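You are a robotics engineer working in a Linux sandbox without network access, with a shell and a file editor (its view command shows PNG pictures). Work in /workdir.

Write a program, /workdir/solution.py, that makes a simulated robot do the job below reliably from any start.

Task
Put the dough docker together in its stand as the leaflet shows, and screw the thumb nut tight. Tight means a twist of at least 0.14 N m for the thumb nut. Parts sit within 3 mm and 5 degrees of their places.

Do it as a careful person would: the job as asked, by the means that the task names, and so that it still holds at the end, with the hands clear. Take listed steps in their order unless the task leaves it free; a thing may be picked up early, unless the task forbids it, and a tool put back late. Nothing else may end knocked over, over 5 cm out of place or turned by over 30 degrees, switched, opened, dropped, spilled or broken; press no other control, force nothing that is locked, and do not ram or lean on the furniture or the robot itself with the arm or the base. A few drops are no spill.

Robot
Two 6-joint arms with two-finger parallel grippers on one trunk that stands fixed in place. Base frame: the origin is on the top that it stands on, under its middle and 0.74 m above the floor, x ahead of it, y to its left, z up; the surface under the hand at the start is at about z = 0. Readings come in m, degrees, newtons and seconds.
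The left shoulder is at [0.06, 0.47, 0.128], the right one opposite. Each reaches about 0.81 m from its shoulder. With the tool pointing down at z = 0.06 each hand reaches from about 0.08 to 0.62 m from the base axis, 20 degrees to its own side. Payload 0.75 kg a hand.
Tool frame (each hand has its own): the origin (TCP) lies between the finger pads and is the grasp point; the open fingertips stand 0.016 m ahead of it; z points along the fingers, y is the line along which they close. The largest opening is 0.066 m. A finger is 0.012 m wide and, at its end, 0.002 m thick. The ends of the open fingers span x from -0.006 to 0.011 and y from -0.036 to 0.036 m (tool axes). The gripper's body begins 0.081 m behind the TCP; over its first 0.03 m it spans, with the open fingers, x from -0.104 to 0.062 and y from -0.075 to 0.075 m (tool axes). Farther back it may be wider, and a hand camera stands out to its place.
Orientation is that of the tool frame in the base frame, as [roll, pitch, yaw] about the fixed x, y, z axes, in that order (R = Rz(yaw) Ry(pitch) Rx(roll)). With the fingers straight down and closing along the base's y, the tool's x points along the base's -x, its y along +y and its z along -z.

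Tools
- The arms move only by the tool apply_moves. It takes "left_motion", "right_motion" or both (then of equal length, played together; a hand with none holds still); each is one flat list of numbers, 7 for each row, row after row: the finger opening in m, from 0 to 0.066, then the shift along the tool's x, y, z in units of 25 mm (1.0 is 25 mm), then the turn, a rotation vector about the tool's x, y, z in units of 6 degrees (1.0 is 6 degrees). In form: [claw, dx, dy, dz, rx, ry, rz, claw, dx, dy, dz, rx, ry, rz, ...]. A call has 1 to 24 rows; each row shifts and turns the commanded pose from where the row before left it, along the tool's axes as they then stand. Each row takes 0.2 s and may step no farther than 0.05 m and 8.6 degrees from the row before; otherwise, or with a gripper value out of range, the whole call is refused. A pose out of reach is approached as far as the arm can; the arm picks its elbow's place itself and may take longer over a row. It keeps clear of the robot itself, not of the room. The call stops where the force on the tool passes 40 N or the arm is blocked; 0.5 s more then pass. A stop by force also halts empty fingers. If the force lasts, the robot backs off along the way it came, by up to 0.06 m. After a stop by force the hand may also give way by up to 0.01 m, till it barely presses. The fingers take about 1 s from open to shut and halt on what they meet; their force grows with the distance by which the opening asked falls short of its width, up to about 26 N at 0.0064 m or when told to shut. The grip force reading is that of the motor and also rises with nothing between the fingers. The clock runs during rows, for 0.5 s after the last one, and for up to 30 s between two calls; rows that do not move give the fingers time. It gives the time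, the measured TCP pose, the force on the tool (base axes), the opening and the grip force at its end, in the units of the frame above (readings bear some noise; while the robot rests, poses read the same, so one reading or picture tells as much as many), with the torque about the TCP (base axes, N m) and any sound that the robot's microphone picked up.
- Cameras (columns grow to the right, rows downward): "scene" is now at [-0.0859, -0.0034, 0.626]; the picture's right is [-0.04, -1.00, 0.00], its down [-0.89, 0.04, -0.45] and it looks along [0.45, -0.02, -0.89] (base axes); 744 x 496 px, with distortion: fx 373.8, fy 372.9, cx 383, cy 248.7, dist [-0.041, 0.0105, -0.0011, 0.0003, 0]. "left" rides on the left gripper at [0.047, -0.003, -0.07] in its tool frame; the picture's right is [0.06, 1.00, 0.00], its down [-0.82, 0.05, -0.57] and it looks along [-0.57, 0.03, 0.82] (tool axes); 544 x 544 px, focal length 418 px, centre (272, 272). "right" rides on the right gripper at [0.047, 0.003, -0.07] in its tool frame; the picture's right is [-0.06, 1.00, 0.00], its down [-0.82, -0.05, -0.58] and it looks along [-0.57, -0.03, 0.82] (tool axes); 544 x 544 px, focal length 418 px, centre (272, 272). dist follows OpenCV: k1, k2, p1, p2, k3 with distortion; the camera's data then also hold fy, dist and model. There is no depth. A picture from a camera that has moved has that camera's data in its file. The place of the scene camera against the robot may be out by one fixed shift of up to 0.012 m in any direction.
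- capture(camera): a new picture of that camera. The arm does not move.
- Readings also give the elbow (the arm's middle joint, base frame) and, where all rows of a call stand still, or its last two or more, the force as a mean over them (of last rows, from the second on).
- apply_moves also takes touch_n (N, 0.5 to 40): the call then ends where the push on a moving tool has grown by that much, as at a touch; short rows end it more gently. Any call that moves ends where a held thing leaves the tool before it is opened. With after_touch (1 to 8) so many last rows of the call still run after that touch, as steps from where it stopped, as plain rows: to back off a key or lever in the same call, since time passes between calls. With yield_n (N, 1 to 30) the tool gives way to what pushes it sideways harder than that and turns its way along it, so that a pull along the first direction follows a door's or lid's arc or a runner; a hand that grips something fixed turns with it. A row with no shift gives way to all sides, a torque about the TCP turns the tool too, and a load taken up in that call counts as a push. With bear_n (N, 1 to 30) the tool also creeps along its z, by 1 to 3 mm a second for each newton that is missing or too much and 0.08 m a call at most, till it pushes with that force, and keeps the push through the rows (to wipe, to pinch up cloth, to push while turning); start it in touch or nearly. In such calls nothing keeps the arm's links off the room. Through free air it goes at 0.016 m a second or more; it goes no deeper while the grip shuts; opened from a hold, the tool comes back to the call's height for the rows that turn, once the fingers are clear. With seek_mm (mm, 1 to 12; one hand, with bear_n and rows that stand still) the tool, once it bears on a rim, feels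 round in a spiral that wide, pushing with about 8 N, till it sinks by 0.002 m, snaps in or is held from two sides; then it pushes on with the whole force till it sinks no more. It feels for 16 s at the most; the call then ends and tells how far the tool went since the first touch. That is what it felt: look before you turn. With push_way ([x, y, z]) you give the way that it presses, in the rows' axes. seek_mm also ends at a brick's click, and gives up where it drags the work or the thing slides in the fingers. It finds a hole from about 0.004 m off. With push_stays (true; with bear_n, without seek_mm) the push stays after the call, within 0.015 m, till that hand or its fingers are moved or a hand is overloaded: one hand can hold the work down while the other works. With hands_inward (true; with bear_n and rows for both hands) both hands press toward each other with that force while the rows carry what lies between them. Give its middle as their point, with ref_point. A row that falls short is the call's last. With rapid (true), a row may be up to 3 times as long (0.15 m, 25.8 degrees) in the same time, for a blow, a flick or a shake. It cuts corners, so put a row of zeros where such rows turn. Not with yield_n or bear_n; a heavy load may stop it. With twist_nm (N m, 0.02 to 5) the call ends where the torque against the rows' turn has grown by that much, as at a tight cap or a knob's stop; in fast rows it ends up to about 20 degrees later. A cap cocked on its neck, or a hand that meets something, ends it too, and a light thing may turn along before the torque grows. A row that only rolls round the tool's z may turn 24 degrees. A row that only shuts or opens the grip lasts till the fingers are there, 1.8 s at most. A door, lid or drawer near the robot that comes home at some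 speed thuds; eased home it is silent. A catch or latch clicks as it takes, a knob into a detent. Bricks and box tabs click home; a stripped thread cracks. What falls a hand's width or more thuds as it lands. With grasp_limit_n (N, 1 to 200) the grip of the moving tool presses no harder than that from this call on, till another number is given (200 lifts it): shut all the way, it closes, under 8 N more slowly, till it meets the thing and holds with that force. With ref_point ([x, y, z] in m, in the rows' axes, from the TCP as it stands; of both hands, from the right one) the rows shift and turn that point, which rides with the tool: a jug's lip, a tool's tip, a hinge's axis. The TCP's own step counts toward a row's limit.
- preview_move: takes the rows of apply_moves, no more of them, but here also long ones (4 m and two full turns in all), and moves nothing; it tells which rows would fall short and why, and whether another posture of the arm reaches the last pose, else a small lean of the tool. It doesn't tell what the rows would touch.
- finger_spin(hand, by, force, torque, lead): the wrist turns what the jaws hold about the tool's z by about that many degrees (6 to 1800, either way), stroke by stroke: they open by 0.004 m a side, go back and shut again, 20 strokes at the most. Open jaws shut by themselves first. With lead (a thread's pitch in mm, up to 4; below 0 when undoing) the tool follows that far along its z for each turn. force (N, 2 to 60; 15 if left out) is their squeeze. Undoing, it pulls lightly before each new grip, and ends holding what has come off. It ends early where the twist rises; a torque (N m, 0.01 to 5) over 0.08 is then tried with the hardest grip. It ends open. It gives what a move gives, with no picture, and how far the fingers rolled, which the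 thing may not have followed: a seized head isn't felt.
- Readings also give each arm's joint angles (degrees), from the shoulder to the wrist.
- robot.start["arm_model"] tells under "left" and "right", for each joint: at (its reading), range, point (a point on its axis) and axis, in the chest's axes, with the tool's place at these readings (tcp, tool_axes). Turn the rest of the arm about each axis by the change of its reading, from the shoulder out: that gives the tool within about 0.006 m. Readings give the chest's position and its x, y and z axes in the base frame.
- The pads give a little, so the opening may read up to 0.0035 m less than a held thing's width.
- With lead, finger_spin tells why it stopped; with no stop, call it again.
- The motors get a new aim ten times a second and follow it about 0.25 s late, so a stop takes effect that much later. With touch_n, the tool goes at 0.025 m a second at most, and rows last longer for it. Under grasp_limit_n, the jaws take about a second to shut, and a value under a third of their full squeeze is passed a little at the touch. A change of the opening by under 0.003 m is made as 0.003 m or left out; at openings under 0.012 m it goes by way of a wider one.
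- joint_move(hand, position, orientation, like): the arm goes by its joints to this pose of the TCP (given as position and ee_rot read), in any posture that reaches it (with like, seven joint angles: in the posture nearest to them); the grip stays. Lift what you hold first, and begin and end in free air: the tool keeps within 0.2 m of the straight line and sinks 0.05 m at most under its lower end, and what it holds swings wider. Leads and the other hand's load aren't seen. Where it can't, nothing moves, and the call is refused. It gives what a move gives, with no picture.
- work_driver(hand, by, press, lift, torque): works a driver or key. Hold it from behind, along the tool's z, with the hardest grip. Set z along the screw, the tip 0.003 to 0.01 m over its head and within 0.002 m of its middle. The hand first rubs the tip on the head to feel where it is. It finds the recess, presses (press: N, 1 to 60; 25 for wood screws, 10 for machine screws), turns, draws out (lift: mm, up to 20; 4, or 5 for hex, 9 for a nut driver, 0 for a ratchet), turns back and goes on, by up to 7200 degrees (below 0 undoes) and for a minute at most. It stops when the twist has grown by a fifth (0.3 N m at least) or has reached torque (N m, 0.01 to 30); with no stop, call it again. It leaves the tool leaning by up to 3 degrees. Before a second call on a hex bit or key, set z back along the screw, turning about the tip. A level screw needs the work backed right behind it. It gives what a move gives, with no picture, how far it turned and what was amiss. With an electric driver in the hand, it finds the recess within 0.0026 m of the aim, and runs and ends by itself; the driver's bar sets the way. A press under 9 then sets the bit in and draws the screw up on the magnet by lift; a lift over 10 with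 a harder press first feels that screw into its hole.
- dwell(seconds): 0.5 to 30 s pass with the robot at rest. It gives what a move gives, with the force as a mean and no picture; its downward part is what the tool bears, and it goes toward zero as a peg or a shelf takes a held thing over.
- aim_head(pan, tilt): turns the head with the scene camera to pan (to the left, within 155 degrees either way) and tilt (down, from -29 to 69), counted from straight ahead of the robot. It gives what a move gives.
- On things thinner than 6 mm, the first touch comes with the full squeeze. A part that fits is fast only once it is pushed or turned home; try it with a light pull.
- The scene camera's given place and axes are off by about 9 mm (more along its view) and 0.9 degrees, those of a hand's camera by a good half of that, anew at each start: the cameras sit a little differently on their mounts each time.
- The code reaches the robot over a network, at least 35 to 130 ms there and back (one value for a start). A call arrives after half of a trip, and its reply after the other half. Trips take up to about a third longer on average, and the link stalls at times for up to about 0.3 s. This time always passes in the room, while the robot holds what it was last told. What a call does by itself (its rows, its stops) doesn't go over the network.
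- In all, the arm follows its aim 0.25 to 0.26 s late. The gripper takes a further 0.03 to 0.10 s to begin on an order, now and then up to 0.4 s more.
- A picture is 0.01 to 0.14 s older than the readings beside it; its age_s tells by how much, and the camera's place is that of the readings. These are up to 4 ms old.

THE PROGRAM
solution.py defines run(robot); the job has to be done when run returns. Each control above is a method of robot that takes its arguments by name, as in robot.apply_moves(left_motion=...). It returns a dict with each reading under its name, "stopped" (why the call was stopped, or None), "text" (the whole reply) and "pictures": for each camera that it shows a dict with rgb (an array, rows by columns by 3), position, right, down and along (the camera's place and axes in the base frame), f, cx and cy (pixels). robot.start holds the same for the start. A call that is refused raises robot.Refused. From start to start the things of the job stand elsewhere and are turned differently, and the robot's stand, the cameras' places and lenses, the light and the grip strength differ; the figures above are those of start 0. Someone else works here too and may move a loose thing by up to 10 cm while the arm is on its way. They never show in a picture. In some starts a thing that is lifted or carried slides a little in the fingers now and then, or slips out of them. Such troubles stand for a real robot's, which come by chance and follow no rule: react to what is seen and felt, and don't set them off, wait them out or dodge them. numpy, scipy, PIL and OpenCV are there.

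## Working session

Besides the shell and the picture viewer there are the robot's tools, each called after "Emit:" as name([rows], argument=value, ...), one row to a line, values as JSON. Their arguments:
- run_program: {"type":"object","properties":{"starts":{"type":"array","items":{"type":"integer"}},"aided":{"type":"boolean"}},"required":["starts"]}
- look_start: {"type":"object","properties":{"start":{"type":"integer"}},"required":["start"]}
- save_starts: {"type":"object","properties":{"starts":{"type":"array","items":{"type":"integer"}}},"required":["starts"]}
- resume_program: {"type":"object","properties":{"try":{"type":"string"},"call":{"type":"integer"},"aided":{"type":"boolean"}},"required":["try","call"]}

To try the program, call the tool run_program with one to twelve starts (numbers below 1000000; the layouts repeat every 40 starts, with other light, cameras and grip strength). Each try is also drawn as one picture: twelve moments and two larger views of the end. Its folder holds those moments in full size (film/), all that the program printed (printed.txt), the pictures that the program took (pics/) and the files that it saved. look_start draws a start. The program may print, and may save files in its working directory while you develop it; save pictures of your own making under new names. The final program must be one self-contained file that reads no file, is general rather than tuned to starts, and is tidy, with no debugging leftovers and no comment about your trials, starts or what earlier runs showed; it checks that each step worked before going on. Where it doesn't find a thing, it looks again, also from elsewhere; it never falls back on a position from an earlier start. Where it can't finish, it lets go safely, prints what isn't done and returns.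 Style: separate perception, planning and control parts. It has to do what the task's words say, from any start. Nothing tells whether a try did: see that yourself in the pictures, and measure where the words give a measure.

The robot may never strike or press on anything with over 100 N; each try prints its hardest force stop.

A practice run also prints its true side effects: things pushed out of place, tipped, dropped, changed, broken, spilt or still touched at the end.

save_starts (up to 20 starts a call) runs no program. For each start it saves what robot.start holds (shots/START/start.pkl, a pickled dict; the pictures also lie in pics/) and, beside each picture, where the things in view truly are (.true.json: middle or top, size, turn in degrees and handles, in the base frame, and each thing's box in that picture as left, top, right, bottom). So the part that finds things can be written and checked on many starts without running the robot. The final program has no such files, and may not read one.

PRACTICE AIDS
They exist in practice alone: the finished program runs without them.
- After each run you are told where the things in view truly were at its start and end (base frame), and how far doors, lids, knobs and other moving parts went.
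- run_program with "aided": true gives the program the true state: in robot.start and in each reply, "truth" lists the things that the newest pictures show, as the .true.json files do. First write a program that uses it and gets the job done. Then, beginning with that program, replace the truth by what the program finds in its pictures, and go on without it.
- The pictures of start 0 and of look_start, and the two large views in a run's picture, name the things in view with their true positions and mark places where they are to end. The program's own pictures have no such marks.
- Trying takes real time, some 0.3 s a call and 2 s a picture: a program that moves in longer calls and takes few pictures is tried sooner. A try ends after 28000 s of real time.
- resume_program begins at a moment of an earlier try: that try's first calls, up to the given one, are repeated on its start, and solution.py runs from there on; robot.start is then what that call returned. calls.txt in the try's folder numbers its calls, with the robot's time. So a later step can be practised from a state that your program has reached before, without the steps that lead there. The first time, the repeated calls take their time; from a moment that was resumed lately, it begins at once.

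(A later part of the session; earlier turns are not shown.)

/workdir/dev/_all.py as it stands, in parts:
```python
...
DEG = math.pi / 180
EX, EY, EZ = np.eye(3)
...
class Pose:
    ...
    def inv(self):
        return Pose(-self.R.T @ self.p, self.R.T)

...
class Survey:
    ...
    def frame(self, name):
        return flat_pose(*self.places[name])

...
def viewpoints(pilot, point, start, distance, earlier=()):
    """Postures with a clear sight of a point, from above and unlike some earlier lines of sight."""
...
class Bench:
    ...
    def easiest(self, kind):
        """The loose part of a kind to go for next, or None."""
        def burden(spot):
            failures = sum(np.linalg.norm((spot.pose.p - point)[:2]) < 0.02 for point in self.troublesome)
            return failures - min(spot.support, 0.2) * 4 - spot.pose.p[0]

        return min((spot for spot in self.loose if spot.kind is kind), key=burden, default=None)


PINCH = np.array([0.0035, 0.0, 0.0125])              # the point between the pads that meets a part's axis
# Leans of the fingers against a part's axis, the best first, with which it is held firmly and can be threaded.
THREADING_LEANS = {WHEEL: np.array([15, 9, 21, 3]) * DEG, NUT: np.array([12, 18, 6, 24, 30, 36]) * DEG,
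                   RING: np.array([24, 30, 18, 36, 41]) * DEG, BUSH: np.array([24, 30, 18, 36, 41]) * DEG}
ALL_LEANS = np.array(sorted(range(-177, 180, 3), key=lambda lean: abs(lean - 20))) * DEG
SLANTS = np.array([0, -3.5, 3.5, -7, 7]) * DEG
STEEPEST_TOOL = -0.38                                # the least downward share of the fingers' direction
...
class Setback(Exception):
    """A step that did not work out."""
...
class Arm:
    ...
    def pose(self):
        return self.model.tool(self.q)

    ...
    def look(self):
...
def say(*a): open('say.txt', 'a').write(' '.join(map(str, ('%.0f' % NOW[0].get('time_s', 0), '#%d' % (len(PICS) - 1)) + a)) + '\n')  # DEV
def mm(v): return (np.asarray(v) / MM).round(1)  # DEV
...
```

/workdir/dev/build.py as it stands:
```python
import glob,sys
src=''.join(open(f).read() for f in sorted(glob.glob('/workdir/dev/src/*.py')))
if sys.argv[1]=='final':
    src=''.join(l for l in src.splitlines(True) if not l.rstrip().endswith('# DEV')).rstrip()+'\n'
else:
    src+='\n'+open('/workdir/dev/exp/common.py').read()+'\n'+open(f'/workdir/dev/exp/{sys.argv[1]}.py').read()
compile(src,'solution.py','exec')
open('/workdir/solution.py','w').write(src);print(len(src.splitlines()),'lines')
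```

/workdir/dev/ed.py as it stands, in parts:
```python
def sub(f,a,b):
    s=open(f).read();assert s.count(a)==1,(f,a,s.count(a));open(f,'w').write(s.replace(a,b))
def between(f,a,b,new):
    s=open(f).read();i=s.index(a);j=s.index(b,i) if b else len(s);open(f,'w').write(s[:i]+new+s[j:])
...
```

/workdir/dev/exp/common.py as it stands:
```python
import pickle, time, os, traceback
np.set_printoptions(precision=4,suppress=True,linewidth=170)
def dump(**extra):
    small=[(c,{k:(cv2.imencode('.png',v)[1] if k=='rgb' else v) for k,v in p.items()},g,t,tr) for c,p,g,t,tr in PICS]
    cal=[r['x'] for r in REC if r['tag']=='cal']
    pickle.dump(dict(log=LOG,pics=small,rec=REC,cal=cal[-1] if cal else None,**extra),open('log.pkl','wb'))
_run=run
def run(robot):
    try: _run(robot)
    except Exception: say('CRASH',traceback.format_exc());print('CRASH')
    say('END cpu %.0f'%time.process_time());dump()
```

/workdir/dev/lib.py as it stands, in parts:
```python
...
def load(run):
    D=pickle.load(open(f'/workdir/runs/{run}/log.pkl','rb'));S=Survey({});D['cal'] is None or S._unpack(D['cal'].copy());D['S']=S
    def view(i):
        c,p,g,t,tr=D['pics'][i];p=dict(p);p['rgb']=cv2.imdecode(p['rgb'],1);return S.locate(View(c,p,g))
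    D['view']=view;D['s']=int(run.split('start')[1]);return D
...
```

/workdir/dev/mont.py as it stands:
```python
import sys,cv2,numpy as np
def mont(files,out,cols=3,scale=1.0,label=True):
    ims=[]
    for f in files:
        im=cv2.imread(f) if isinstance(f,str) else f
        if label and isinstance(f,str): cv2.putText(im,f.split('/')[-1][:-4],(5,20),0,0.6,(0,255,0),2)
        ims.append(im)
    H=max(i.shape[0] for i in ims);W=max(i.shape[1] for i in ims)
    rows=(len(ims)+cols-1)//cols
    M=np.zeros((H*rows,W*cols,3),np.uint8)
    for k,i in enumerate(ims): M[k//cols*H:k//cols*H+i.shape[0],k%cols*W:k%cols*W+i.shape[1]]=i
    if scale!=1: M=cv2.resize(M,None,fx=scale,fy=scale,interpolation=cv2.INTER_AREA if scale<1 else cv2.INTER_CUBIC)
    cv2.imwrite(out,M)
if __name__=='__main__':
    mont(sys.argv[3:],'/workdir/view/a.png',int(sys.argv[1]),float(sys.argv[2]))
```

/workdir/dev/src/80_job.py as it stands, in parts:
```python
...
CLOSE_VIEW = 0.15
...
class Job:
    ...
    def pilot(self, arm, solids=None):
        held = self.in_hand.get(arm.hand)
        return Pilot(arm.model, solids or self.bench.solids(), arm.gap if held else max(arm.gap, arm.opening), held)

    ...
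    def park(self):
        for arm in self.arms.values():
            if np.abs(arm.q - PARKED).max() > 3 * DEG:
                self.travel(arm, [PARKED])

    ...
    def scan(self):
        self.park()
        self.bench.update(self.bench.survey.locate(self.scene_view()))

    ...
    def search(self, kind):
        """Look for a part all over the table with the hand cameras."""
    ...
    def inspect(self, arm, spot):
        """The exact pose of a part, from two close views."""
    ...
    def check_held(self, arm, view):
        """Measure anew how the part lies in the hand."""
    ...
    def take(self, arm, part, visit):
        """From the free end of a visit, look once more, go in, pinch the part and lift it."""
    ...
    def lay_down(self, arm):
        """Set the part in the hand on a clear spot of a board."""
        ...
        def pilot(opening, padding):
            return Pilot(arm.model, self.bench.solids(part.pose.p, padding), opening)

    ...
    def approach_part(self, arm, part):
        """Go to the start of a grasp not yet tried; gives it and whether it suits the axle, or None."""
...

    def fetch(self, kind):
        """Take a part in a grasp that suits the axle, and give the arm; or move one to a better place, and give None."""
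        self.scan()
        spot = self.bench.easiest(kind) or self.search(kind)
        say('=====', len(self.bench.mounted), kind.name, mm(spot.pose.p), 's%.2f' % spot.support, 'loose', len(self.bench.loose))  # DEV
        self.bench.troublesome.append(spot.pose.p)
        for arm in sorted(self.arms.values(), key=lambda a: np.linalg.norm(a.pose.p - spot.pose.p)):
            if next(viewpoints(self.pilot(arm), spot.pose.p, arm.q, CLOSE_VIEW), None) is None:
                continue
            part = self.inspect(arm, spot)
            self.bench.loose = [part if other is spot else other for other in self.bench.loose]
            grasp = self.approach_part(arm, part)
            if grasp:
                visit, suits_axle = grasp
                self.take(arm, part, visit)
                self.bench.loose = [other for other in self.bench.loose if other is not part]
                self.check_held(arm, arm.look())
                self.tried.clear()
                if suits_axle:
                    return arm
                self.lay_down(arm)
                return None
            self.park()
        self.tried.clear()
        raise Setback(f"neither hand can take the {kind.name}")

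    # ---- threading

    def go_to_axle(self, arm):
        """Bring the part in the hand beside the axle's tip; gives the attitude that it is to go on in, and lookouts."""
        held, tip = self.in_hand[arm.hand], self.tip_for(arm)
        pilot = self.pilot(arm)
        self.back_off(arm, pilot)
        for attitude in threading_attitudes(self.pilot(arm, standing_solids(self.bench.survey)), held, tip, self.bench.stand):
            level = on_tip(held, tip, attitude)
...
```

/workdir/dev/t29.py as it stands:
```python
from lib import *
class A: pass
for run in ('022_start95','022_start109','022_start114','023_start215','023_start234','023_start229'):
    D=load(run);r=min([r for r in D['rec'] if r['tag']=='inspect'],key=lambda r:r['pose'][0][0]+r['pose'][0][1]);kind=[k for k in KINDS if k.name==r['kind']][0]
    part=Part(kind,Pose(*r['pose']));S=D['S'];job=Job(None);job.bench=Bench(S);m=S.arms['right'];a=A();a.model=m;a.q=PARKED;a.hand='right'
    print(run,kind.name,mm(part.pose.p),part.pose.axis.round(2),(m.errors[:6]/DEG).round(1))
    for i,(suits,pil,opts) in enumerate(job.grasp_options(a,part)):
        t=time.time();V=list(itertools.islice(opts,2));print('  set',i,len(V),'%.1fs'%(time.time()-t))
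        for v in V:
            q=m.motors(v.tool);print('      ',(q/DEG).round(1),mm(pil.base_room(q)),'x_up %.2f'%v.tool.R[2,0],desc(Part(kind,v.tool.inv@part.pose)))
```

```bash
cd /workdir/dev; python3 ev.py 25 F; for s in 274 314 354; do echo == $s; grep -v settle ../runs/025_start$s/say.txt | head -32 | cut -c1-140; done; cat /tmp/t31.txt
```

```text
240 #19 | 0 pin wheel [-25. 212.5 14.  26  | False 62.0 [ 70 -1 145 57 60 34.] | ag [ 0.4 -0. -0.2] s0.71 | 44.5  72.5  -0.4 |  |  | the fingers missed the pin wheel
240 #23 | 0 pin wheel [-34. 214. 14.  16  | False 62.0 [ 73 1 141 53 63 38.] | ag [-0.3 -0.4 0.2] s0.74 | 51.4  63.1  0.4 | p[ 1.9 -0. 13.4]  63.2  0.3 s0.71 gap 51.2 |  tilt 15 | 
240 #28 | 0 spacer ring [ -23.5 -309.5 1  45  | False 31.0 [ 70 -3 146 42 73 -139.] | ag [-1.2 -2.6 -1.8] s0.69 |   |  |  | ight arm was stopped: out of reach
240 #32 | 0 spacer ring [ -23.5 -309.5 1  45  | False 66.0 [ 69 -3 146 45 69 39.] | ag [-1. -2.8 -1. ] s0.82 | 19.5  90.5  -0.3 | p[ 4.6 -0.4 16.9]  72.0  -2.0 s0.43 gap 18.7 | tilt 150 | g does not sit well in the fingers
255 #19 | 0 pin wheel [-20.5 275.5 14.  23  | False 62.0 [ 69 -1 145 41 70 36.] | ag [-0.2 1.8 -1.4] s0.70 | 44.9  69.7  -0.1 |  |  | the fingers missed the pin wheel
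255 #23 | 0 pin wheel [-23.5 274. 14.  19  | False 62.0 [ 70 -2 146 43 71 -145.] | ag [-0.3 1.2 -3.2] s0.78 | 51.5  -66.0  -0.2 | p[ 5.4 0.8 12.5]  -65.5  0.4 s0.61 gap 51.2 |  tilt 15 | 
255 #28 | 0 spacer ring [ -29.5 -309.5 1  35  | False 66.0 [ 72 2 145 43 74 -162.] | ag [ 0. -0.4 -0.6] s0.58 | 19.0  -87.0  -21.0 | thing left the tool; the commanded pose is now the measured one |  | anded pose is now the measured one
269 #19 | 0 spacer ring [ -26.5 -311. 14  34  | False 31.0 [ 73 2 144 36 77 -132.] | ag [-1.4 -1.1 -2.7] s0.66 | 20.4  -84.1  10.6 | p[ 9.6 -0.1 14.7]  -91.2  7.2 s0.79 gap 19.2 |  tilt 30 | 
269 #28 | 0 pin wheel [ 9.5 272.5 14.  0 s | False 62.0 [ 68 -11 147 37 63 47.] | ag [-0.1 -0. 2.2] s0.76 | 51.4  33.2  -0.1 | p[ 2.9 0. 12.1]  33.5  0.3 s0.69 gap 51.1 | ] tilt 0 | 
295 #19 | 0 pin wheel [-19. 275.5 14.  23  | False 62.0 [ 69 -2 145 40 70 36.] | ag [-0.8 2.9 -0.5] s0.79 | 44.8  69.0  -0.2 |  |  | the fingers missed the pin wheel
295 #23 | 0 pin wheel [-22. 272.5 14.  20  | False 62.0 [ 72 -1 143 40 71 -142.] | ag [-0.2 2.9 -4.5] s0.74 | 51.7  -66.2  0.2 | p[ 4.1 0.1 12.5]  -66.7  0.5 s0.78 gap 51.1 |  tilt 15 | 
295 #28 | 0 spacer ring [ -29.5 -309.5 1  37  | False 31.0 [ 73 3 144 37 77 -160.] | ag [-1.6 -1.1 -5.2] s0.62 | 21.5  -86.9  -21.2 | p[ 4.3 0.2 12.8]  -84.9  -21.3 s0.80 gap 21.1 |  tilt 30 | 
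309 #19 | 0 spacer ring [ -26.5 -311. 14  33  | False 31.0 [ 73 4 142 35 79 -143.] | ag [-0.5 0.5 -2.2] s0.66 | 20.2  -84.2  -0.0 | p[ 7.6 -0.1 12.2]  -86.8  0.3 s0.77 gap 19.3 |  tilt 30 | 
309 #29 | 0 pin wheel [ 11. 271. 14.  0 s | False 62.0 [ 69 -11 147 37 63 48.] | ag [-0.2 -0.2 1.4] s0.69 | 51.5  33.6  0.3 | thing left the tool; the commanded pose is now the measured one | ] tilt 0 | anded pose is now the measured one
309 #33 | 0 pin wheel [ 17. 266.5 14.  0 s | False 62.0 [ 69 -3 139 33 70 37.] | ag [-0.3 -0. 1.2] s0.73 | 51.5  35.8  0.0 | p[ 4. -0.1 12.9]  35.4  -0.2 s0.66 gap 51.2 | ] tilt 0 | 
335 #19 | 0 pin wheel [-23.5 277. 14.  23  | False 62.0 [ 69 -2 146 41 70 36.] | ag [ 0.6 -2. 0.2] s0.81 | 51.5  68.9  0.2 | p[ 2.2 -0.1 12.4]  68.8  0.0 s0.76 gap 51.1 |  tilt 30 | 
335 #24 | 0 spacer ring [ -32.5 -309.5 1  35  | False 66.0 [ 73 -1 147 42 71 -150.] | ag [-1.2 0.1 -2.4] s0.71 | 19.6  -84.2  -10.6 | p[ 9.4 -0.4 16. ]  -78.7  -7.4 s0.58 gap 19.1 |  tilt 15 | 
349 #19 | 0 spacer ring [ -28. -311. 14.  34  | False 66.0 [ 73 3 143 31 80 -143.] | ag [ 0.1 -1. -1.6] s0.61 |   |  |  | ight arm was stopped: out of reach
349 #23 | 0 spacer ring [ -28. -311. 14.  34  | False 31.0 [ 73 3 143 35 78 -155.] | ag [-0.4 -1.1 -2. ] s0.56 | 20.3  -84.5  -10.5 | p[ 9.5 0.3 16.7]  -85.3  -7.5 s0.81 gap 19.3 |  tilt 30 | 
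349 #33 | 0 pin wheel [ 11. 269.5 14.  0 s | False 62.0 [ 69 -11 147 37 63 47.] | ag [ 0. -0.1 1.7] s0.80 | 51.6  33.1  0.3 | p[ 2.8 -0.1 11.6]  32.7  0.2 s0.74 gap 51.2 | ] tilt 0 | 
== 274
90 #18 cal {'left': 0.94, 'right': 0.91} 18
90 #19 ===== 0 end bush [ -31.  -297.5   14. ] s0.36 loose 12
90 #19   not allowed right [ 64. -10. 151.  37.  71.  39.]
102 #21 inspect right [ -29.8 -299.9    7.5] off [ 1.2 -2.4 -6.5] tilt 22 s0.88 2
102 #21   not allowed right [ 72.  -6. 150.  42.  66.  40.]
102 #21   not allowed right [ 72.  -6. 150.  42.  66.  40.]
117 #21 SETBACK neither hand can take the end bush
117 #22 ===== 0 end bush [ -31.  -297.5   14. ] s0.36 loose 12
117 #22   not allowed right [ 64. -10. 151.  37.  71.  39.]
125 #24 inspect right [ -30.  -299.8    7.7] off [ 1.  -2.3 -6.3] tilt 23 s0.86 2
125 #24   not allowed right [ 72.  -6. 150.  41.  66.  42.]
125 #24   not allowed right [ 72.  -6. 150.  41.  66.  42.]
140 #24 SETBACK neither hand can take the end bush
140 #25 ===== 0 end bush [ -31.  -297.5   14. ] s0.35 loose 12
140 #25   not allowed right [ 64. -10. 151.  37.  71.  39.]
148 #27 inspect right [ -30.  -299.7    7.4] off [ 1.  -2.2 -6.6] tilt 22 s0.88 2
148 #27   not allowed right [ 72.  -5. 150.  42.  66.  40.]
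148 #27   not allowed right [ 72.  -5. 150.  42.  66.  40.]
162 #27 SETBACK neither hand can take the end bush
162 #28 END cpu 48
== 314
88 #18 cal {'left': 0.92, 'right': 0.91} 18
88 #19 ===== 0 end bush [ -31. -299.   14.] s0.43 loose 12
97 #19 SETBACK the right arm was stopped: out of reach
100 #20 ===== 0 end bush [ -31. -299.   14.] s0.43 loose 12
108 #22 inspect right [ -29.4 -298.8    8.2] off [ 1.6  0.2 -5.8] tilt 22 s0.88 2
108 #22   not allowed right [ 72.  -5. 150.  41.  66.  40.]
108 #22   not allowed right [ 72.  -5. 150.  41.  66.  40.]
123 #22 SETBACK neither hand can take the end bush
123 #23 ===== 0 end bush [ -31. -299.   14.] s0.43 loose 12
131 #25 inspect right [ -29.2 -298.9    8.5] off [ 1.8  0.1 -5.5] tilt 22 s0.87 2
131 #25   not allowed right [ 73.  -4. 149.  40.  67.  41.]
131 #25   not allowed right [ 73.  -4. 149.  40.  67.  41.]
131 #25   not allowed right [ 72.  -5. 149.  41.  67.  30.]
131 #25   not allowed right [ 72.  -5. 149.  42.  68.  18.]
146 #25 SETBACK neither hand can take the end bush
146 #26 END cpu 37
== 354
84 #18 cal {'left': 0.9, 'right': 0.89} 18
84 #19 ===== 0 end bush [ -31. -299.   14.] s0.34 loose 12
84 #19   not allowed right [ 63. -12. 151.  36.  73.  40.]
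97 #21 inspect right [ -27.9 -299.6   10.8] off [ 3.1 -0.6 -3.2] tilt 22 s0.80 2
97 #21   not allowed right [ 73.  -2. 146.  36.  72.  17.]
97 #21   not allowed right [ 72.  -5. 149.  40.  67.  41.]
97 #21   not allowed right [ 72.  -5. 149.  41.  67.  30.]
97 #21   not allowed right [ 71.  -6. 149.  42.  68.  18.]
112 #21 SETBACK neither hand can take the end bush
112 #22 ===== 0 end bush [ -31. -299.   14.] s0.34 loose 12
112 #22   not allowed right [ 63. -12. 151.  36.  73.  40.]
121 #24 inspect right [ -28.9 -299.9    7.6] off [ 2.1 -0.9 -6.4] tilt 23 s0.81 2
121 #24   not allowed right [  73.   -2.  148.   38.   72. -152.]
121 #24   not allowed right [ 72.  -6. 150.  41.  65.  41.]
136 #24 SETBACK neither hand can take the end bush
136 #25 ===== 0 end bush [ -31. -299.   14.] s0.33 loose 12
136 #25   not allowed right [ 63. -12. 151.  36.  73.  40.]
144 #27 inspect right [ -28.4 -300.     9. ] off [ 2.6 -1.  -5. ] tilt 22 s0.81 2
144 #27   not allowed right [  72.    1.  145.   38.   76. -142.]
144 #27   not allowed right [ 73.  -4. 149.  40.  67.  41.]
144 #27   not allowed right [ 72.  -5. 149.  41.  67.  29.]
144 #27   not allowed right [ 72.  -5. 149.  41.  68.  18.]
144 #27   not allowed right [  72.   -4.  149.   42.   71. -163.]
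159 #27 SETBACK neither hand can take the end bush
159 #28 END cpu 49
0 019_start50 41 spacer ring old s0.43 t38 new s0.34 t63 d18.2 a64
1 019_start53 117 end bush old s0.82 t21 new s0.83 t21 d1.6 a0
2 019_start53 125 end bush old s0.83 t21 new s0.83 t22 d2.1 a1
3 019_start53 133 end bush old s0.82 t21 new s0.82 t21 d1.6 a0
4 019_start65 200 spacer ring old s0.89 t39 new s0.89 t38 d2.2 a0
5 019_start66 105 spacer ring old s0.90 t38 new s0.89 t37 d1.5 a0
6 019_start75 40 spacer ring old s0.59 t39 new s0.87 t36 d3.7 a3
7 021_start91 31 spacer ring old s0.87 t43 new s0.87 t43 d2.3 a0
8 021_start93 31 thumb nut old s0.57 t25 new s0.70 t88 d3.3 a111
9 021_start104 21 thumb nut old s0.52 t27 new s0.73 t27 d1.3 a52
10 021_start105 21 spacer ring old s0.87 t39 new s0.86 t39 d1.6 a0
11 021_start111 36 end bush old s0.56 t26 new s0.75 t19 d1.1 a20
12 021_start111 45 end bush old s0.77 t18 new s0.77 t18 d2.1 a0
13 021_start115 31 spacer ring old s0.81 t35 new s0.82 t35 d2.0 a1
14 021_start115 41 spacer ring old s0.84 t33 new s0.85 t33 d1.7 a0
15 021_start115 46 end bush old s0.83 t26 new s0.82 t26 d1.6 a1
16 022_start82 21 spacer ring old s0.81 t89 new s0.79 t90 d3.4 a1
17 022_start83 26 end bush old s0.80 t19 new s0.83 t19 d2.0 a0
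18 022_start88 21 spacer ring old s0.34 t80 new s0.28 t90 d17.1 a10
19 022_start90 21 spacer ring old s0.88 t37 new s0.87 t36 d1.6 a0
20 022_start95 32 spacer ring old s0.87 t37 new s0.85 t36 d4.0 a1
21 022_start109 21 spacer ring old s0.87 t34 new s0.86 t34 d2.9 a1
22 022_start114 21 end bush old s0.82 t22 new s0.84 t22 d2.2 a0
23 022_start114 24 end bush old s0.83 t22 new s0.85 t22 d3.0 a0
24 022_start114 27 end bush old s0.83 t22 new s0.85 t22 d3.2 a1
25 022_start146 26 spacer ring old s0.85 t44 new s0.85 t44 d1.7 a0
pin wheel 131 [0.6  0.62 0.69 0.77]
spacer ring 102 [0.77 0.81 0.85 0.87]
end bush 43 [0.7  0.76 0.8  0.82]
thumb nut 14 [0.56 0.64 0.72 0.78]
```

```bash
cd /workdir/dev; sed -i "s/^for run in (.*):$/for run in sys.argv[1:]:/" t29.py; python3 t29.py 025_start274 025_start314 025_start354; cat > t50.py <<'EOF'
from lib import *
for run in ('025_start274','025_start314','025_start354','023_start234','022_start114'):
    D=load(run);S=D['S'];print(run,{n:(mm(p[:2]),round(p[2]/DEG,1)) for n,p in S.places.items()});print('   ',(S.arms['right'].errors[:6]/DEG).round(1),(S.arms['right'].errors[12:]/DEG).round(2),mm(S.arms['right'].errors[9:12]))
    for r in D['rec']:
        if r['tag']=='inspect' and r['pose'][0][0]<-0.02 and r['pose'][0][1]<-0.28: print('   ',mm(r['pose'][0]),'rel board',mm(S.frame('yellow').inv@r['pose'][0]))
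EOF
python3 t50.py
```

```text
025_start274 end bush [ -30.  -299.8    7.7] [-0.38  0.02  0.92] [-2.1 -0.5  1.2  3.9 -0.9 -2.4]
  set 0 0 0.0s
  set 1 0 0.0s
  set 2 0 0.0s
  set 3 2 0.0s
       [ 75.3   0.5 152.   46.6  58.9  35.7] -2.9 x_up 0.69 p[  1.4 -13.   13.4] lean 66.0 roll -0.0 s0.00
       [  72.5    3.6  151.6   49.5   63.6 -149.5] -2.8 x_up -0.76 p[ 6.6 13.  13.5] lean -72.0 roll 0.0 s0.00
  set 4 2 0.2s
       [  74.5    5.3  148.9   43.2   67.3 -147.2] -1.4 x_up -0.76 p[ 7.6  0.  13.8] lean -72.0 roll 0.0 s0.00
       [  74.3    6.1  148.6   42.8   67.6 -158.7] -0.7 x_up -0.77 p[ 6.3  0.5 13.4] lean -72.0 roll -10.5 s0.00
  set 5 2 0.4s
       [ 75.3   0.5 152.   46.6  58.9  35.7] -2.9 x_up 0.69 p[  1.4 -13.   13.4] lean 66.0 roll -0.0 s0.00
       [  74.4    5.5  148.9   46.5   65.9 -158.7] 3.0 x_up -0.76 p[ 5.9 13.5 13.3] lean -72.0 roll -10.5 s0.00
025_start314 end bush [ -29.4 -298.8    8.2] [-0.38  0.01  0.93] [-1.7 -0.3  0.7  3.9 -1.1 -2.5]
  set 0 0 0.0s
  set 1 0 0.0s
  set 2 0 0.0s
  set 3 2 0.0s
       [ 74.6   1.  151.9  46.5  59.2  34.6] -2.7 x_up 0.69 p[  2.3 -13.   13. ] lean 66.0 roll -0.0 s0.00
       [  71.9    4.1  151.4   49.1   63.8 -150.4] -2.7 x_up -0.76 p[ 5.7 13.  13.2] lean -72.0 roll -0.0 s0.00
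  set 4 2 0.2s
       [  75.6    7.4  146.3   40.3   69.4 -146.7] 6.4 x_up -0.77 p[ 7.1  0.  13.7] lean -72.0 roll -0.0 s0.00
       [  75.6    7.8  146.    40.    69.9 -157.9] 6.6 x_up -0.78 p[ 6.9  0.7 13.6] lean -72.0 roll -10.5 s0.00
  set 5 2 0.5s
       [ 74.6   1.  151.9  46.5  59.2  34.6] -2.7 x_up 0.69 p[  2.3 -13.   13. ] lean 66.0 roll -0.0 s0.00
       [  73.7    5.4  148.9   46.3   65.8 -148.4] 4.2 x_up -0.76 p[ 7.2 13.  13.7] lean -72.0 roll 0.0 s0.00
025_start354 end bush [ -28.9 -299.9    7.6] [-0.39  0.    0.92] [-2.  -0.9  1.3  3.8 -1.1 -2.7]
  set 0 0 0.0s
  set 1 0 0.0s
  set 2 0 0.0s
  set 3 0 0.0s
  set 4 2 0.2s
       [  74.     5.2  149.2   43.3   66.9 -147.9] -2.1 x_up -0.76 p[ 7.1  0.  13.7] lean -72.0 roll 0.0 s0.00
       [  73.9    5.9  148.9   42.9   67.2 -159.4] -1.4 x_up -0.76 p[ 5.9  0.5 13.3] lean -72.0 roll -10.5 s0.00
  set 5 2 0.4s
       [ 74.8   0.5 152.3  46.9  58.5  34.7] -3.5 x_up 0.68 p[  2.4 -13.   13. ] lean 66.0 roll -0.0 s0.00
       [  75.5    6.7  146.9   44.2   66.9 -146.8] 10.6 x_up -0.76 p[ 7.3 13.  13.7] lean -72.0 roll 0.0 s0.00
025_start274 {'blue': (array([127., 240.]), np.float64(-0.0)), 'yellow': (array([ 114.4, -238.6]), np.float64(-0.7)), 'stand': (array([177.1, -10.2]), np.float64(-0.4)), 'leaflet': (array([305.3, -10.4]), np.float64(3.2))}
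    [-2.1 -0.5  1.2  3.9 -0.9 -2.4] [ 0.04 -0.53  1.14  2.  ] [ 7.6  0.9 -9.9]
    [ -29.8 -299.9    7.5] rel board [-143.5  -62.9    7.5]
    [ -30.  -299.8    7.7] rel board [-143.7  -62.9    7.7]
    [ -30.  -299.7    7.4] rel board [-143.7  -62.8    7.4]
025_start314 {'blue': (array([123.2, 239.1]), np.float64(0.4)), 'yellow': (array([ 114.1, -238.1]), np.float64(-0.2)), 'stand': (array([175.2, -10.4]), np.float64(0.1)), 'leaflet': (array([303.2,  -9.8]), np.float64(3.6))}
    [-1.7 -0.3  0.7  3.9 -1.1 -2.5] [ 0.04 -0.34  0.72  1.18] [-11.    2.2  15.3]
    [ -29.4 -298.8    8.2] rel board [-143.4  -61.1    8.2]
    [ -29.2 -298.9    8.5] rel board [-143.2  -61.2    8.5]
025_start354 {'blue': (array([126.3, 239.5]), np.float64(0.4)), 'yellow': (array([ 114.9, -239.6]), np.float64(-0.5)), 'stand': (array([177.5, -10.3]), np.float64(-0.1)), 'leaflet': (array([305.7, -10.7]), np.float64(3.4))}
    [-2.  -0.9  1.3  3.8 -1.1 -2.7] [ 0.11 -0.45  0.98  1.82] [ 5.1  6.3 -3.2]
    [ -27.9 -299.6   10.8] rel board [-142.3  -61.2   10.8]
    [ -28.9 -299.9    7.6] rel board [-143.3  -61.5    7.6]
    [ -28.4 -300.     9. ] rel board [-142.9  -61.6    9. ]
023_start234 {'blue': (array([125.9, 238.7]), np.float64(0.5)), 'yellow': (array([ 117. , -238.9]), np.float64(-0.2)), 'stand': (array([178. ,  -8.5]), np.float64(0.3)), 'leaflet': (array([306.5,  -9.4]), np.float64(3.8))}
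    [-1.9 -0.3 -0.8  3.6 -1.1 -2.8] [ 0.07  0.04 -0.41  0.97] [-5.3 -2.4  9.4]
    [ -26.  -294.3   12.1] rel board [-142.9  -55.8   12.1]
    [ -26.5 -294.    11.1] rel board [-143.3  -55.6   11.1]
    [ -25.7 -294.    12.4] rel board [-142.5  -55.6   12.4]
    [ -26.4 -293.9   11.1] rel board [-143.3  -55.4   11.1]
    [ -25.8 -294.3   12.2] rel board [-142.7  -55.8   12.2]
    [ -25.8 -294.3   12.2] rel board [-142.6  -55.8   12.2]
    [ -26.  -294.2   12.1] rel board [-142.9  -55.8   12.1]
    [ -25.9 -294.2   12.2] rel board [-142.8  -55.7   12.2]
    [ -26.2 -294.    11.7] rel board [-143.   -55.5   11.7]
    [ -25.9 -294.    12.5] rel board [-142.7  -55.6   12.5]
    [ -25.8 -294.3   12.1] rel board [-142.7  -55.8   12.1]
    [ -25.9 -294.2   12.2] rel board [-142.7  -55.7   12.2]
022_start114 {'blue': (array([127.4, 240.5]), np.float64(0.1)), 'yellow': (array([ 116.2, -238.4]), np.float64(-0.5)), 'stand': (array([178.3,  -9.4]), np.float64(-0.2)), 'leaflet': (array([306.5,  -9.6]), np.float64(3.5))}
    [-2.  -0.3  1.   3.7 -1.1 -2.7] [ 0.04 -0.48 -0.05  1.33] [ 6.2  2.8 -2.5]
    [ -27.4 -298.7   11.6] rel board [-143.1  -61.5   11.6]
    [ -28.1 -297.4   10.6] rel board [-143.8  -60.2   10.6]
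    [ -27.6 -298.9   10.4] rel board [-143.2  -61.7   10.4]
```

```bash
cd /workdir/dev; cat > /tmp/e.py <<'EOF'
from ed import *
between(J,'    def fetch(self, kind):','    # ---- threading','''    def pick(self, spot):
        """Pick up the part at a spot; gives the arm and whether its grasp suits the axle, or None."""
        say('=====', len(self.bench.mounted), spot.kind.name, mm(spot.pose.p), 's%.2f' % spot.support, 'loose', len(self.bench.loose))  # DEV
        self.bench.troublesome.append(spot.pose.p)
        for arm in sorted(self.arms.values(), key=lambda a: np.linalg.norm(a.pose.p - spot.pose.p)):
            if next(viewpoints(self.pilot(arm), spot.pose.p, arm.q, CLOSE_VIEW), None) is None:
                continue
            part = self.inspect(arm, spot)
            self.bench.loose = [part if other is spot else other for other in self.bench.loose]
            grasp = self.approach_part(arm, part)
            if grasp:
                visit, suits_axle = grasp
                self.take(arm, part, visit)
                self.bench.loose = [other for other in self.bench.loose if other is not part]
                self.check_held(arm, arm.look())
                self.tried.clear()
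                return arm, suits_axle
            self.park()
        self.tried.clear()
        return None

    def fetch(self, kind):
        """Take a part in a grasp that suits the axle, and give the arm.

        Failing that, move the part or one in its way to a better place, and give None.
        """
        self.scan()
        spot = self.bench.easiest(kind) or self.search(kind)
        neighbour = self.bench.neighbour(spot)
        taken = self.pick(spot) or neighbour and self.pick(neighbour)
        if not taken:
            raise Setback(f"neither hand can take the {kind.name}")
        arm, suits_axle = taken
        if suits_axle and self.in_hand[arm.hand].kind is kind:
            return arm
        self.lay_down(arm)
        return None

''')
sub(G,'''        return min((spot for spot in self.loose if spot.kind is kind), key=burden, default=None)
''','''        return min((spot for spot in self.loose if spot.kind is kind), key=burden, default=None)

    def neighbour(self, spot):
        """The loose part that is likeliest to be in the way of a hand reaching for another, or None."""
        def distance(other):
            return np.linalg.norm(other.pose.p - spot.pose.p - 0.05 * EX)

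        return min((other for other in self.loose if other is not spot and distance(other) < 0.1), key=distance, default=None)
''')
EOF
cat ed.py; PYTHONPATH=. python3 /tmp/e.py; grep -n "def pick" -B3 -A45 src/80_job.py | tail -12
```

```text
def sub(f,a,b):
    s=open(f).read();assert s.count(a)==1,(f,a,s.count(a));open(f,'w').write(s.replace(a,b))
def between(f,a,b,new):
    s=open(f).read();i=s.index(a);j=s.index(b,i) if b else len(s);open(f,'w').write(s[:i]+new+s[j:])
K='src/20_kinematics.py';PL='src/60_planning.py';G='src/65_grasps.py';J='src/80_job.py';P='src/55_poses.py';C='src/70_control.py';T='src/30_things.py';S='src/45_survey.py';PA='src/50_parts.py';V='src/40_views.py'
282-            return arm
283-        self.lay_down(arm)
284-        return None
285-
286-    # ---- threading
287-
288-    def go_to_axle(self, arm):
289-        """Bring the part in the hand beside the axle's tip; gives the attitude that it is to go on in, and lookouts."""
290-        held, tip = self.in_hand[arm.hand], self.tip_for(arm)
291-        pilot = self.pilot(arm)
292-        self.back_off(arm, pilot)
293-        for attitude in threading_attitudes(self.pilot(arm, standing_solids(self.bench.survey)), held, tip, self.bench.stand):
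```

```bash
cd /workdir/dev; cat src/50_parts.py src/55_poses.py
```

```text
# =============================================================================
# Perception: the loose parts
# =============================================================================

def standing_out(kind, image):
    """A one-channel image in which a kind of part is brighter than the boards and the table."""
    red, green, blue = np.moveaxis(image, -1, 0)
    low, high = np.minimum(np.minimum(red, green), blue), np.maximum(np.maximum(red, green), blue)
    if kind is WHEEL:
        return 1.4 * low - high
    if kind is BUSH:
        return 0.8 * low - 1.1 * high
    if kind is RING:
        return red - 1.4 * green + 0.1 * blue
    return red - 1.3 * green - 0.25 * blue


def colour_fit(kind, image, brightness):
    """From 0 to 1, how well each pixel's colour suits a kind of part."""
    red, green, blue = np.moveaxis(np.log(np.maximum(image, 0) + 8), -1, 0)
    redness, yellowness, lightness = red - green, green - blue, green - np.log(brightness)

    def above(value, low, high):
        return np.clip((value - low) / (high - low), 0, 1)

    if kind is RING:
        return above(redness - 0.5 * yellowness, 0.15, 0.4)
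    if kind is NUT:
        return above(yellowness, 0.3, 0.55) * above(yellowness - redness, 0, 0.2)
    neutral = above(-np.abs(red - blue), -0.45, -0.25)
    return neutral * (above(lightness, -0.25, 0) if kind is WHEEL else above(-lightness, -0.05, 0.15))


class Plan:
    """A view redrawn as a map of the table."""

    CELL, LEVEL = 1.5 * MM, 0.014

    def __init__(self, view):
        xs, ys = np.arange(-0.16, 0.46, self.CELL), np.arange(-0.56, 0.56, self.CELL)
        self.points = np.stack(np.broadcast_arrays(xs[:, None], ys, self.LEVEL), -1)
        px = view.project(self.points)
        self.seen = view.sees(px).astype(np.float32)
        self.image = sample(view.image, px)
        self.brightness = 10 + (cv2.blur(self.image[..., 1] * self.seen, (81, 81))
                                / (cv2.blur(self.seen, (81, 81)) + 1e-3))
        red = colour_fit(RING, self.image, self.brightness) * self.seen
        self.cloth = cv2.blur(red, (41, 41)) > 0.25
        self.bare = self.seen * (cv2.dilate(self.cloth.astype(np.uint8), np.ones((25, 25))) == 0)

    def cloth_points(self):
        return self.points[::18, ::18][self.cloth[::18, ::18]]

    def spots(self, kind):
        """The places where a disc of the kind's size and colour stands out all round."""
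        offsets = np.arange(-26, 27) * self.CELL
        radius, angle = np.hypot(offsets[:, None], offsets), np.arctan2(offsets[:, None], offsets)

        def mean_over(image, mask):
            return cv2.filter2D(image, -1, (mask / mask.sum()).astype(np.float32))

        signal = standing_out(kind, self.image)
        core = (radius < 0.85 * kind.hub) & (radius > (0 if kind.hub < 0.014 else 0.005))
        around = (radius > kind.radius + 0.003) & (radius < kind.radius + 0.01)
        sectors = [mean_over(signal, around & (np.abs(wrap(angle - k * math.pi / 4)) < math.pi / 8)) for k in range(8)]
        contrast = (mean_over(signal, core) - np.sort(sectors, axis=0)[5:7].mean(0)) / self.brightness
        score = contrast * mean_over(colour_fit(kind, self.image, self.brightness), core) * self.bare
        peaks = (score == cv2.dilate(score, (radius < 1.5 * kind.radius).astype(np.uint8))) & (score > 0.03)
        return [Part(kind, Pose(point), float(value)) for point, value in zip(self.points[peaks], score[peaks])]

    def parts(self):
        """Everything that may be a part, the clearest first."""
        found = []
        for part in sorted((spot for kind in KINDS for spot in self.spots(kind)), key=lambda spot: -spot.support):
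            if all(np.linalg.norm(part.pose.p - other.pose.p) > other.kind.radius + 0.004 for other in found):
                found.append(part)
        return found


def spot_near(view, kind, point):
    """Where a view shows a part that is expected within a few centimetres of a point, or None."""
    spots = [spot for spot in Plan(view).spots(kind) if np.linalg.norm((spot.pose.p - point)[:2]) < 0.03]
    return max(spots, key=lambda spot: spot.support - 5 * np.linalg.norm(spot.pose.p - point)).pose.p if spots else None


# =============================================================================
# Perception: the exact pose of a part, and the axle's tip
# =============================================================================

def circle(count):
    return np.array([heading(angle) for angle in np.arange(count) * 2 * math.pi / count])


RIM, BORE_RIM, PINS = circle(48), circle(20), circle(12)
PIN_SECTIONS = np.array([[18.5, 2.5], [21.2, 2.1], [23.8, 1.75]]) * MM      # from the wheel's axis, and the pin's radius there


def rims(kind, eye):
    """Each circular edge of a part: its points, their outward directions, and how many of its two faces the eye sees."""
    slopes = unit(np.diff(kind.profile, axis=0))
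    for (radius, z), before, after in zip(kind.profile[1:], slopes, slopes[1:]):
        normals = [RIM * slope[1] - EZ * slope[0] for slope in (before, after)]
        outwards = unit(normals[0] + normals[1])
        points = RIM * radius + EZ * z - 0.0002 * outwards
        yield points, outwards, sum(np.sum(normal * (eye - points), axis=1) > 0 for normal in normals)


def hub_outline(kind, eye):
    """Pieces of the outline of a part's round body, each as points, tangents and outward directions."""
    pieces = [(points[faces == 1], np.cross(EZ, RIM[faces == 1]), out[faces == 1]) for points, out, faces in rims(kind, eye)]
    aside = np.hypot(eye[0], eye[1])
    for side in (-1, 1) if aside > 0.3 * abs(eye[2]) else ():
        out = np.tile(heading(math.atan2(eye[1], eye[0]) + side * math.acos(min(1.0, kind.hub / aside))), (3, 1))
        pieces.append((out * kind.hub + np.outer(np.linspace(*kind.profile[1:3, 1], 5)[1:4], EZ), np.tile(EZ, (3, 1)), out))
    return pieces


def pins_outline(eye):
    """The like pieces for the sides and ends of a wheel's pins."""
    across = unit(np.cross(PINS, eye))
    pieces = [(PINS * reach + side * girth * across, PINS - side * 0.14 * across, side * across)
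              for side in (-1, 1) for reach, girth in PIN_SECTIONS]
    return pieces + [(PINS * WHEEL.radius, across, PINS)]


def against_wheel(points, eye):
    """Which points an eye sees in front of or behind a wheel's hub or pins."""
    rays = unit(points - eye)
    to_pins = (PINS[:, None] * PIN_SECTIONS[:, :1]).reshape(-1, 3) - eye
    misses = np.sum(to_pins ** 2, axis=1) - (rays @ to_pins.T) ** 2
    at_faces = (np.array([[-0.5], [0.5]]) * WHEEL.height - eye[2]) / (rays[:, 2] + 1e-12)
    nearest = np.clip(-rays[:, :2] @ eye[:2] / np.sum(rays[:, :2] ** 2, axis=1), at_faces.min(0), at_faces.max(0))
    return (np.any(misses < np.tile(PIN_SECTIONS[:, 1], len(PINS)) ** 2, axis=1)
            | (np.linalg.norm(eye[:2] + rays[:, :2] * nearest[:, None], axis=1) < WHEEL.hub))


def silhouette(kind, eye):
    """Points on a part's outer outline and their anticlockwise tangents, all in its own frame."""
    from_above = abs(unit(eye)[2]) > 0.6
    pieces = ([] if kind is WHEEL and from_above else hub_outline(kind, eye)) + (pins_outline(eye) if kind is WHEEL else [])
    points, tangents, outwards = (np.vstack(column) for column in zip(*pieces))
    normals = unit(np.cross(tangents, eye - points))
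    sides = np.sign(np.sum(normals * outwards, axis=1))[:, None]
    keep = ~against_wheel(points + 0.0008 * sides * normals, eye) if kind is WHEEL else slice(None)
    return points[keep], (tangents * sides)[keep]


def face_lines(kind, eye):
    """Points and tangents on the circles that show within a part's outline."""
    side = math.copysign(1, eye[2])
    edge, _, faces = list(rims(kind, eye))[int(side > 0)]
    points = edge[faces >= (1 if kind is WHEEL else 2)][::2]
    if abs(eye[2]) > 0.35 * np.linalg.norm(eye) and (kind is not NUT or side < 0):
        points = np.vstack([points, BORE_RIM * BORE_RADIUS + EZ * side * (kind.height / 2 - 0.001)])
    return points, unit(np.cross(EZ, points))


def grain_of(image):
    """For each pixel, how clearly fine lines run through it and across which direction, as a vector at twice that angle."""
    shade = cv2.GaussianBlur(np.log(image[..., 0] + image[..., 1] + 30), (0, 0), 0.7)
    fine = shade - cv2.GaussianBlur(shade, (0, 0), 2)
    x, y = cv2.Sobel(fine, -1, 1, 0), cv2.Sobel(fine, -1, 0, 1)
    moments = cv2.GaussianBlur(np.dstack([x * x - y * y, 2 * x * y, x * x + y * y]), (0, 0), 1.5)
    return moments[..., :2] / (moments[..., 2:] + 2 * np.median(moments[..., 2]) + 1e-9)


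class Sighting:
    """A view in which one part is looked for. `camera` is its pose in the frame that the part is sought in."""

    def __init__(self, view, kind, camera=None):
        self.view, self.kind, self.camera = view, kind, camera or view.pose
        self.signal = view.image if kind is NUT else standing_out(kind, view.image)
        self.faint = 1 + 0.012 * np.median(view.image[::8, ::8, 1])
        self.grain = grain_of(view.image) if kind is NUT else None

    def edges(self, pose, reach):
        """Model points, the edges found for them, their normals, and how many points were in sight."""
        frame = self.camera.inv @ pose
        found, count = [], 0
        for outline, image in ((silhouette, self.signal), (face_lines, self.view.image)):
            points, tangents = outline(self.kind, frame.inv.p)
            px, normals = edge_normals(self.view, frame, points, tangents)
            keep = self.view.sees(px)
            edges, strength = find_edges(image, px[keep], normals[keep], reach)
            strong = strength > self.faint
            found.append((points[keep][strong], edges[strong], normals[keep][strong]))
            count += keep.sum()
        return *(np.vstack(column) for column in zip(*found)), count

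    def knurling(self, pose):
        """From -1 to 1, how well lines along the nut's axis show on its side."""
        frame = self.camera.inv @ pose
        points = (circle(96)[:, None] * NUT.hub + np.linspace(-0.007, 0.004, 6)[:, None] * EZ).reshape(-1, 3)
        px, normals = edge_normals(self.view, frame, points, EZ)
        weights = np.maximum(0, np.sum(unit(points * (1, 1, 0)) * unit(frame.inv.p - points), axis=1) - 0.12) * self.view.sees(px)
        x, y = normals.T
        return weights @ np.sum(sample(self.grain, px) * np.c_[x * x - y * y, 2 * x * y], axis=1) / (weights.sum() + 10)

    def contradicts(self, pose):
        """Whether the nut shows a hole where this pose has its dome, or none where it has its hole."""
        frame = self.camera.inv @ pose
        facing = unit(frame.inv.p)[2]
        spokes = BORE_RIM[:, None] * np.linspace(0.003, 0.01, 15)[:, None] + EZ * math.copysign(NUT.height / 2, facing)
        shades = np.log(sample(self.view.image, self.view.pixels(frame @ spokes)) + 15)
        steps = np.linalg.norm(np.diff(shades, axis=1), axis=2)
        shows_hole = np.median(steps[:, :6].max(axis=1)) > 3.5 * np.median(steps[:, 8:].max(axis=1))
        return abs(facing) > 0.35 and shows_hole != (facing < 0)

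    def credit(self, pose):
        """A factor for the support of a pose: the shiny nut has so many edges that they alone do not settle it."""
        if self.kind is not NUT:
            return 1.0
        return (1 + 0.8 * np.clip(self.knurling(pose), -0.4, 0.3)) * (0.6 if self.contradicts(pose) else 1)

    def search(self, point, spread, attitudes):
        """For each trial attitude, the part at its best place across the line of sight."""
        depth = (self.camera.inv @ point)[2]
        scale = self.view.f / depth
        steps = np.arange(-spread, spread + 1e-4, 0.0011) * scale
        shifts = np.array(list(itertools.product(steps, steps)))
        blurred = cv2.GaussianBlur(self.signal, (0, 0), 0.0003 * scale)
        cap, results = 12 * self.faint, []
        for attitude in attitudes:
            frame = self.camera.inv @ Pose(point, attitude)
            outlines = [outline(self.kind, frame.inv.p) for outline in (silhouette, face_lines)[:1 + (self.kind is NUT)]]
            px, normals = edge_normals(self.view, frame, *(np.vstack(column) for column in zip(*outlines)))
            keep = self.view.sees(px)

            def fall(distance):
                inner, outer = ((px + side * distance * scale * normals)[keep] + shifts[:, None] for side in (-1, 1))
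                return sample(blurred, inner) - sample(blurred, outer)

            step = np.linalg.norm(2 * fall(0.0007) - fall(0.0014), axis=2) if self.kind is NUT else fall(0.0008)
            scores = np.clip(step, -cap, cap).sum(1) / (keep.sum() + 8) / cap
            shift = self.camera.R[:, :2] @ shifts[scores.argmax()] / scale
            results.append(Part(self.kind, Pose(point + shift, attitude), scores.max()))
        return results


def best_of(parts):
    return max(parts, key=lambda part: part.support)


def refine(sightings, pose, sigma, reaches=(6, 4, 2.5, 2), shifts=()):
    """Fit a part's pose to the edges in some sightings, near a first guess with these standard errors.

    All sightings but the last may be shifted a little, so that the answer suits the hand where it now is.
    """
    x = np.r_[np.zeros(6), np.ravel(shifts)]
    sigma = np.r_[sigma, np.full(len(x) - 6, 0.0015)]

    def placed(trial, k):
        shift = sightings[k].camera.R[:, :2] @ np.r_[trial[6:], 0, 0][2 * k:2 * k + 2]
        return pose.nudged(trial[:6]).shifted(shift)

    def residuals(trial):
        return np.concatenate([np.sum((s.view.pixels((s.camera.inv @ placed(trial, k)) @ points) - edges) * normals, 1)
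                               for k, (s, (points, edges, normals, _)) in enumerate(zip(sightings, matches))])

    for reach in reaches:
        matches = [s.edges(placed(x, k), reach) for k, s in enumerate(sightings)]
        for _ in range(2):
            x = least_squares_step(residuals, x, sigma / 3, scale=max(0.6, reach / 4))
    fits = np.split(np.exp(-residuals(x) ** 2 / 1.5), np.cumsum([len(match[0]) for match in matches])[:-1])
    supports = [s.credit(placed(x, k)) * (fits[k].sum() + 1e-3) / (matches[k][3] + 3) for k, s in enumerate(sightings)]
    return Part(sightings[0].kind, pose.nudged(x[:6]), 1 / np.mean(1 / np.array(supports)))


def spins(kind):
    return [rot(EZ * k * PIN_PITCH / 6) for k in range(6 if kind is WHEEL else 1)]


def trial_attitudes(kind):
    tilts = {WHEEL: (22, 40), NUT: (22, 40, 62, 90, 118, 145, 172)}.get(kind, (22, 40, 62, 90))
    axes = [np.eye(3)] + [rot(heading(turn * DEG) * tilt * DEG) for tilt in tilts for turn in range(0, 360, 30)]
    return [axis @ spin for axis in axes for spin in spins(kind)]


LOOSE = np.r_[[20 * DEG] * 3, 0.008, 0.008, 0.003]
LYING_FLAT = np.r_[0.01 * DEG, 0.01 * DEG, 10 * DEG, 0.008, 0.008, 0.0003]


def fit_to_sights(sightings, hits, sigma, height=None):
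    """Refine a pose from where each sighting's search hit on it: where their lines of sight cross, or at a given height."""
    sights = [unit(hit.pose.p - s.camera.p) for s, hit in zip(sightings, hits)]
    point, way = hits[-1].pose.p, sights[-1]

    def shifts_at(centre):
        return np.array([np.cross(sight, np.cross(hit.pose.p - centre, sight)) @ s.camera.R[:, :2]
                         for s, hit, sight in zip(sightings[:-1], hits, sights)]).ravel()

    slope = shifts_at(point + way) - shifts_at(point)
    along = -slope @ shifts_at(point) / (slope @ slope + 0.03) if height is None else (height - point[2]) / way[2]
    centre = point + along * way
    return refine(sightings, Pose(centre, hits[-1].pose.R), sigma, shifts=shifts_at(centre))


def measure_part(views, kind, point):
    """The pose of a part that lies within some millimetres of a point."""
    sightings = [Sighting(view, kind) for view in views]
    searches = (s.search(point, 0.014, trial_attitudes(kind)) for s in sightings)
    ranked = sorted(zip(*searches), key=lambda hits: -sum(hit.support for hit in hits))
    part = best_of(fit_to_sights(sightings, hits, LOOSE) for hits in ranked[:8 if kind is WHEEL else 24])
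    if kind is not NUT and part.tilt > math.pi / 2:
        part.pose = part.pose @ TURNED_OVER
    level = next(hits for hits in ranked if hits[0].tilt < FLAT)
    flat = best_of(fit_to_sights(sightings, level, LYING_FLAT, floor + kind.height / 2) for floor in (0, BOARD_HEIGHT))
    if part.tilt < FLAT or flat.support > (0.8 if part.tilt < 2 * FLAT else 0.93) * part.support:
        return Part(kind, flat.pose, max(flat.support, part.support))
    return part


def find_again(view, part):
    """A part's pose from one more view, close by. Its size in the picture tells how far off it is."""
    sightings = [Sighting(view, part.kind)]
    tilt = 0.01 * DEG if part.tilt < FLAT else 2 * DEG
    sigma = np.r_[tilt, tilt, 4 * DEG, 0.003, 0.003, 0.002]
    guesses = part.pose, sightings[0].search(part.pose.p, 0.009, [part.pose.R])[0].pose
    return best_of(refine(sightings, pose, sigma, (10, 6, 4, 2.5, 2)) for pose in guesses)


def find_held(view, before):
    """The part between the fingers, in the tool's frame. It may have slid or swung round since it lay there before."""
    sightings = [Sighting(view, before.kind, view.mount)]
    sigma = np.r_[[5 * DEG] * 3, [0.002] * 3]
    swings = sorted(range(-66, 67, 6), key=abs) if before.kind is NUT else (0, -10, 10, -20, 20)
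    slid, *swung = sightings[0].search(before.pose.p, 0.006, [rot(EY * swing * DEG) @ before.pose.R for swing in swings])
    held, other = (best_of(refine(sightings, guess.pose, sigma, reaches) for guess in guesses
                           for reaches in ((10, 6, 4, 2.5, 2), (6, 4, 4, 2.5, 2))) for guesses in ((before, slid), swung))
    return other if other.support > 1.25 * held.support else held


def fits_gap(kind, gap):
    """Whether the fingers' opening is that of a sound grip across a part."""
    return -0.004 < gap - 2 * kind.radius < 0.0015


def find_stacked(view, kind, seat):
    """The part that best fits a view near its seat on the axle."""
    sightings = [Sighting(view, kind)]
    sigma = np.r_[[(3 if kind is NUT else 1) * DEG] * 2, 6 * DEG, 0.002, 0.002, 0.002]
    hits = sorted(sightings[0].search(seat.p, 0.004, [seat.R @ spin for spin in spins(kind)]), key=lambda hit: -hit.support)
    return best_of(refine(sightings, pose, sigma) for pose in [seat] + [hit.pose for hit in hits[:3]])


def find_tip(view, guess, spread):
    """The middle of the axle's flat end, an even disc with a rim, and how clearly it shows."""
    steps = np.arange(-spread, spread + 1e-4, 0.0003)
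    centres = guess + np.array(list(itertools.product(steps, steps, [0])))

    def shades(radius):
        return sample(view.image, view.project(centres[:, None] + radius * RIM[::2]))

    face = np.concatenate([shades(0.0005), shades(0.0014), shades(TIP_RADIUS - 0.0007)], axis=1)
    shade = face.mean(1, keepdims=True)
    unevenness = np.linalg.norm(face - shade, axis=2).mean(1)
    rim = np.sqrt(np.linalg.norm(shades(TIP_RADIUS + 0.0004) - shades(TIP_RADIUS - 0.0003), axis=2)).mean(1) ** 2
    clarity = rim / (unevenness + 3) * view.sees(view.project(centres))
    best, x = centres[clarity.argmax()], np.zeros(2)
    px, normals = edge_normals(view, view.pose.inv, best + TIP_RADIUS * RIM, np.cross(EZ, RIM))
    edges, strength = find_edges(view.image, px, normals, 1.5)
    keep = strength > 0.4 * np.median(strength)
    for _ in range(3):
        x = least_squares_step(lambda t: np.sum((view.project(best + np.r_[t, 0] + TIP_RADIUS * RIM) - edges) * normals, 1)[keep],
                               x, [0.0003] * 2, scale=0.6)
    return best + np.r_[x, 0], float(clarity.max())
```

```bash
cd /workdir/dev; python3 build.py dev; rm -rf /tmp/src_026; cp -r src /tmp/src_026
```

```text
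2197 lines
```

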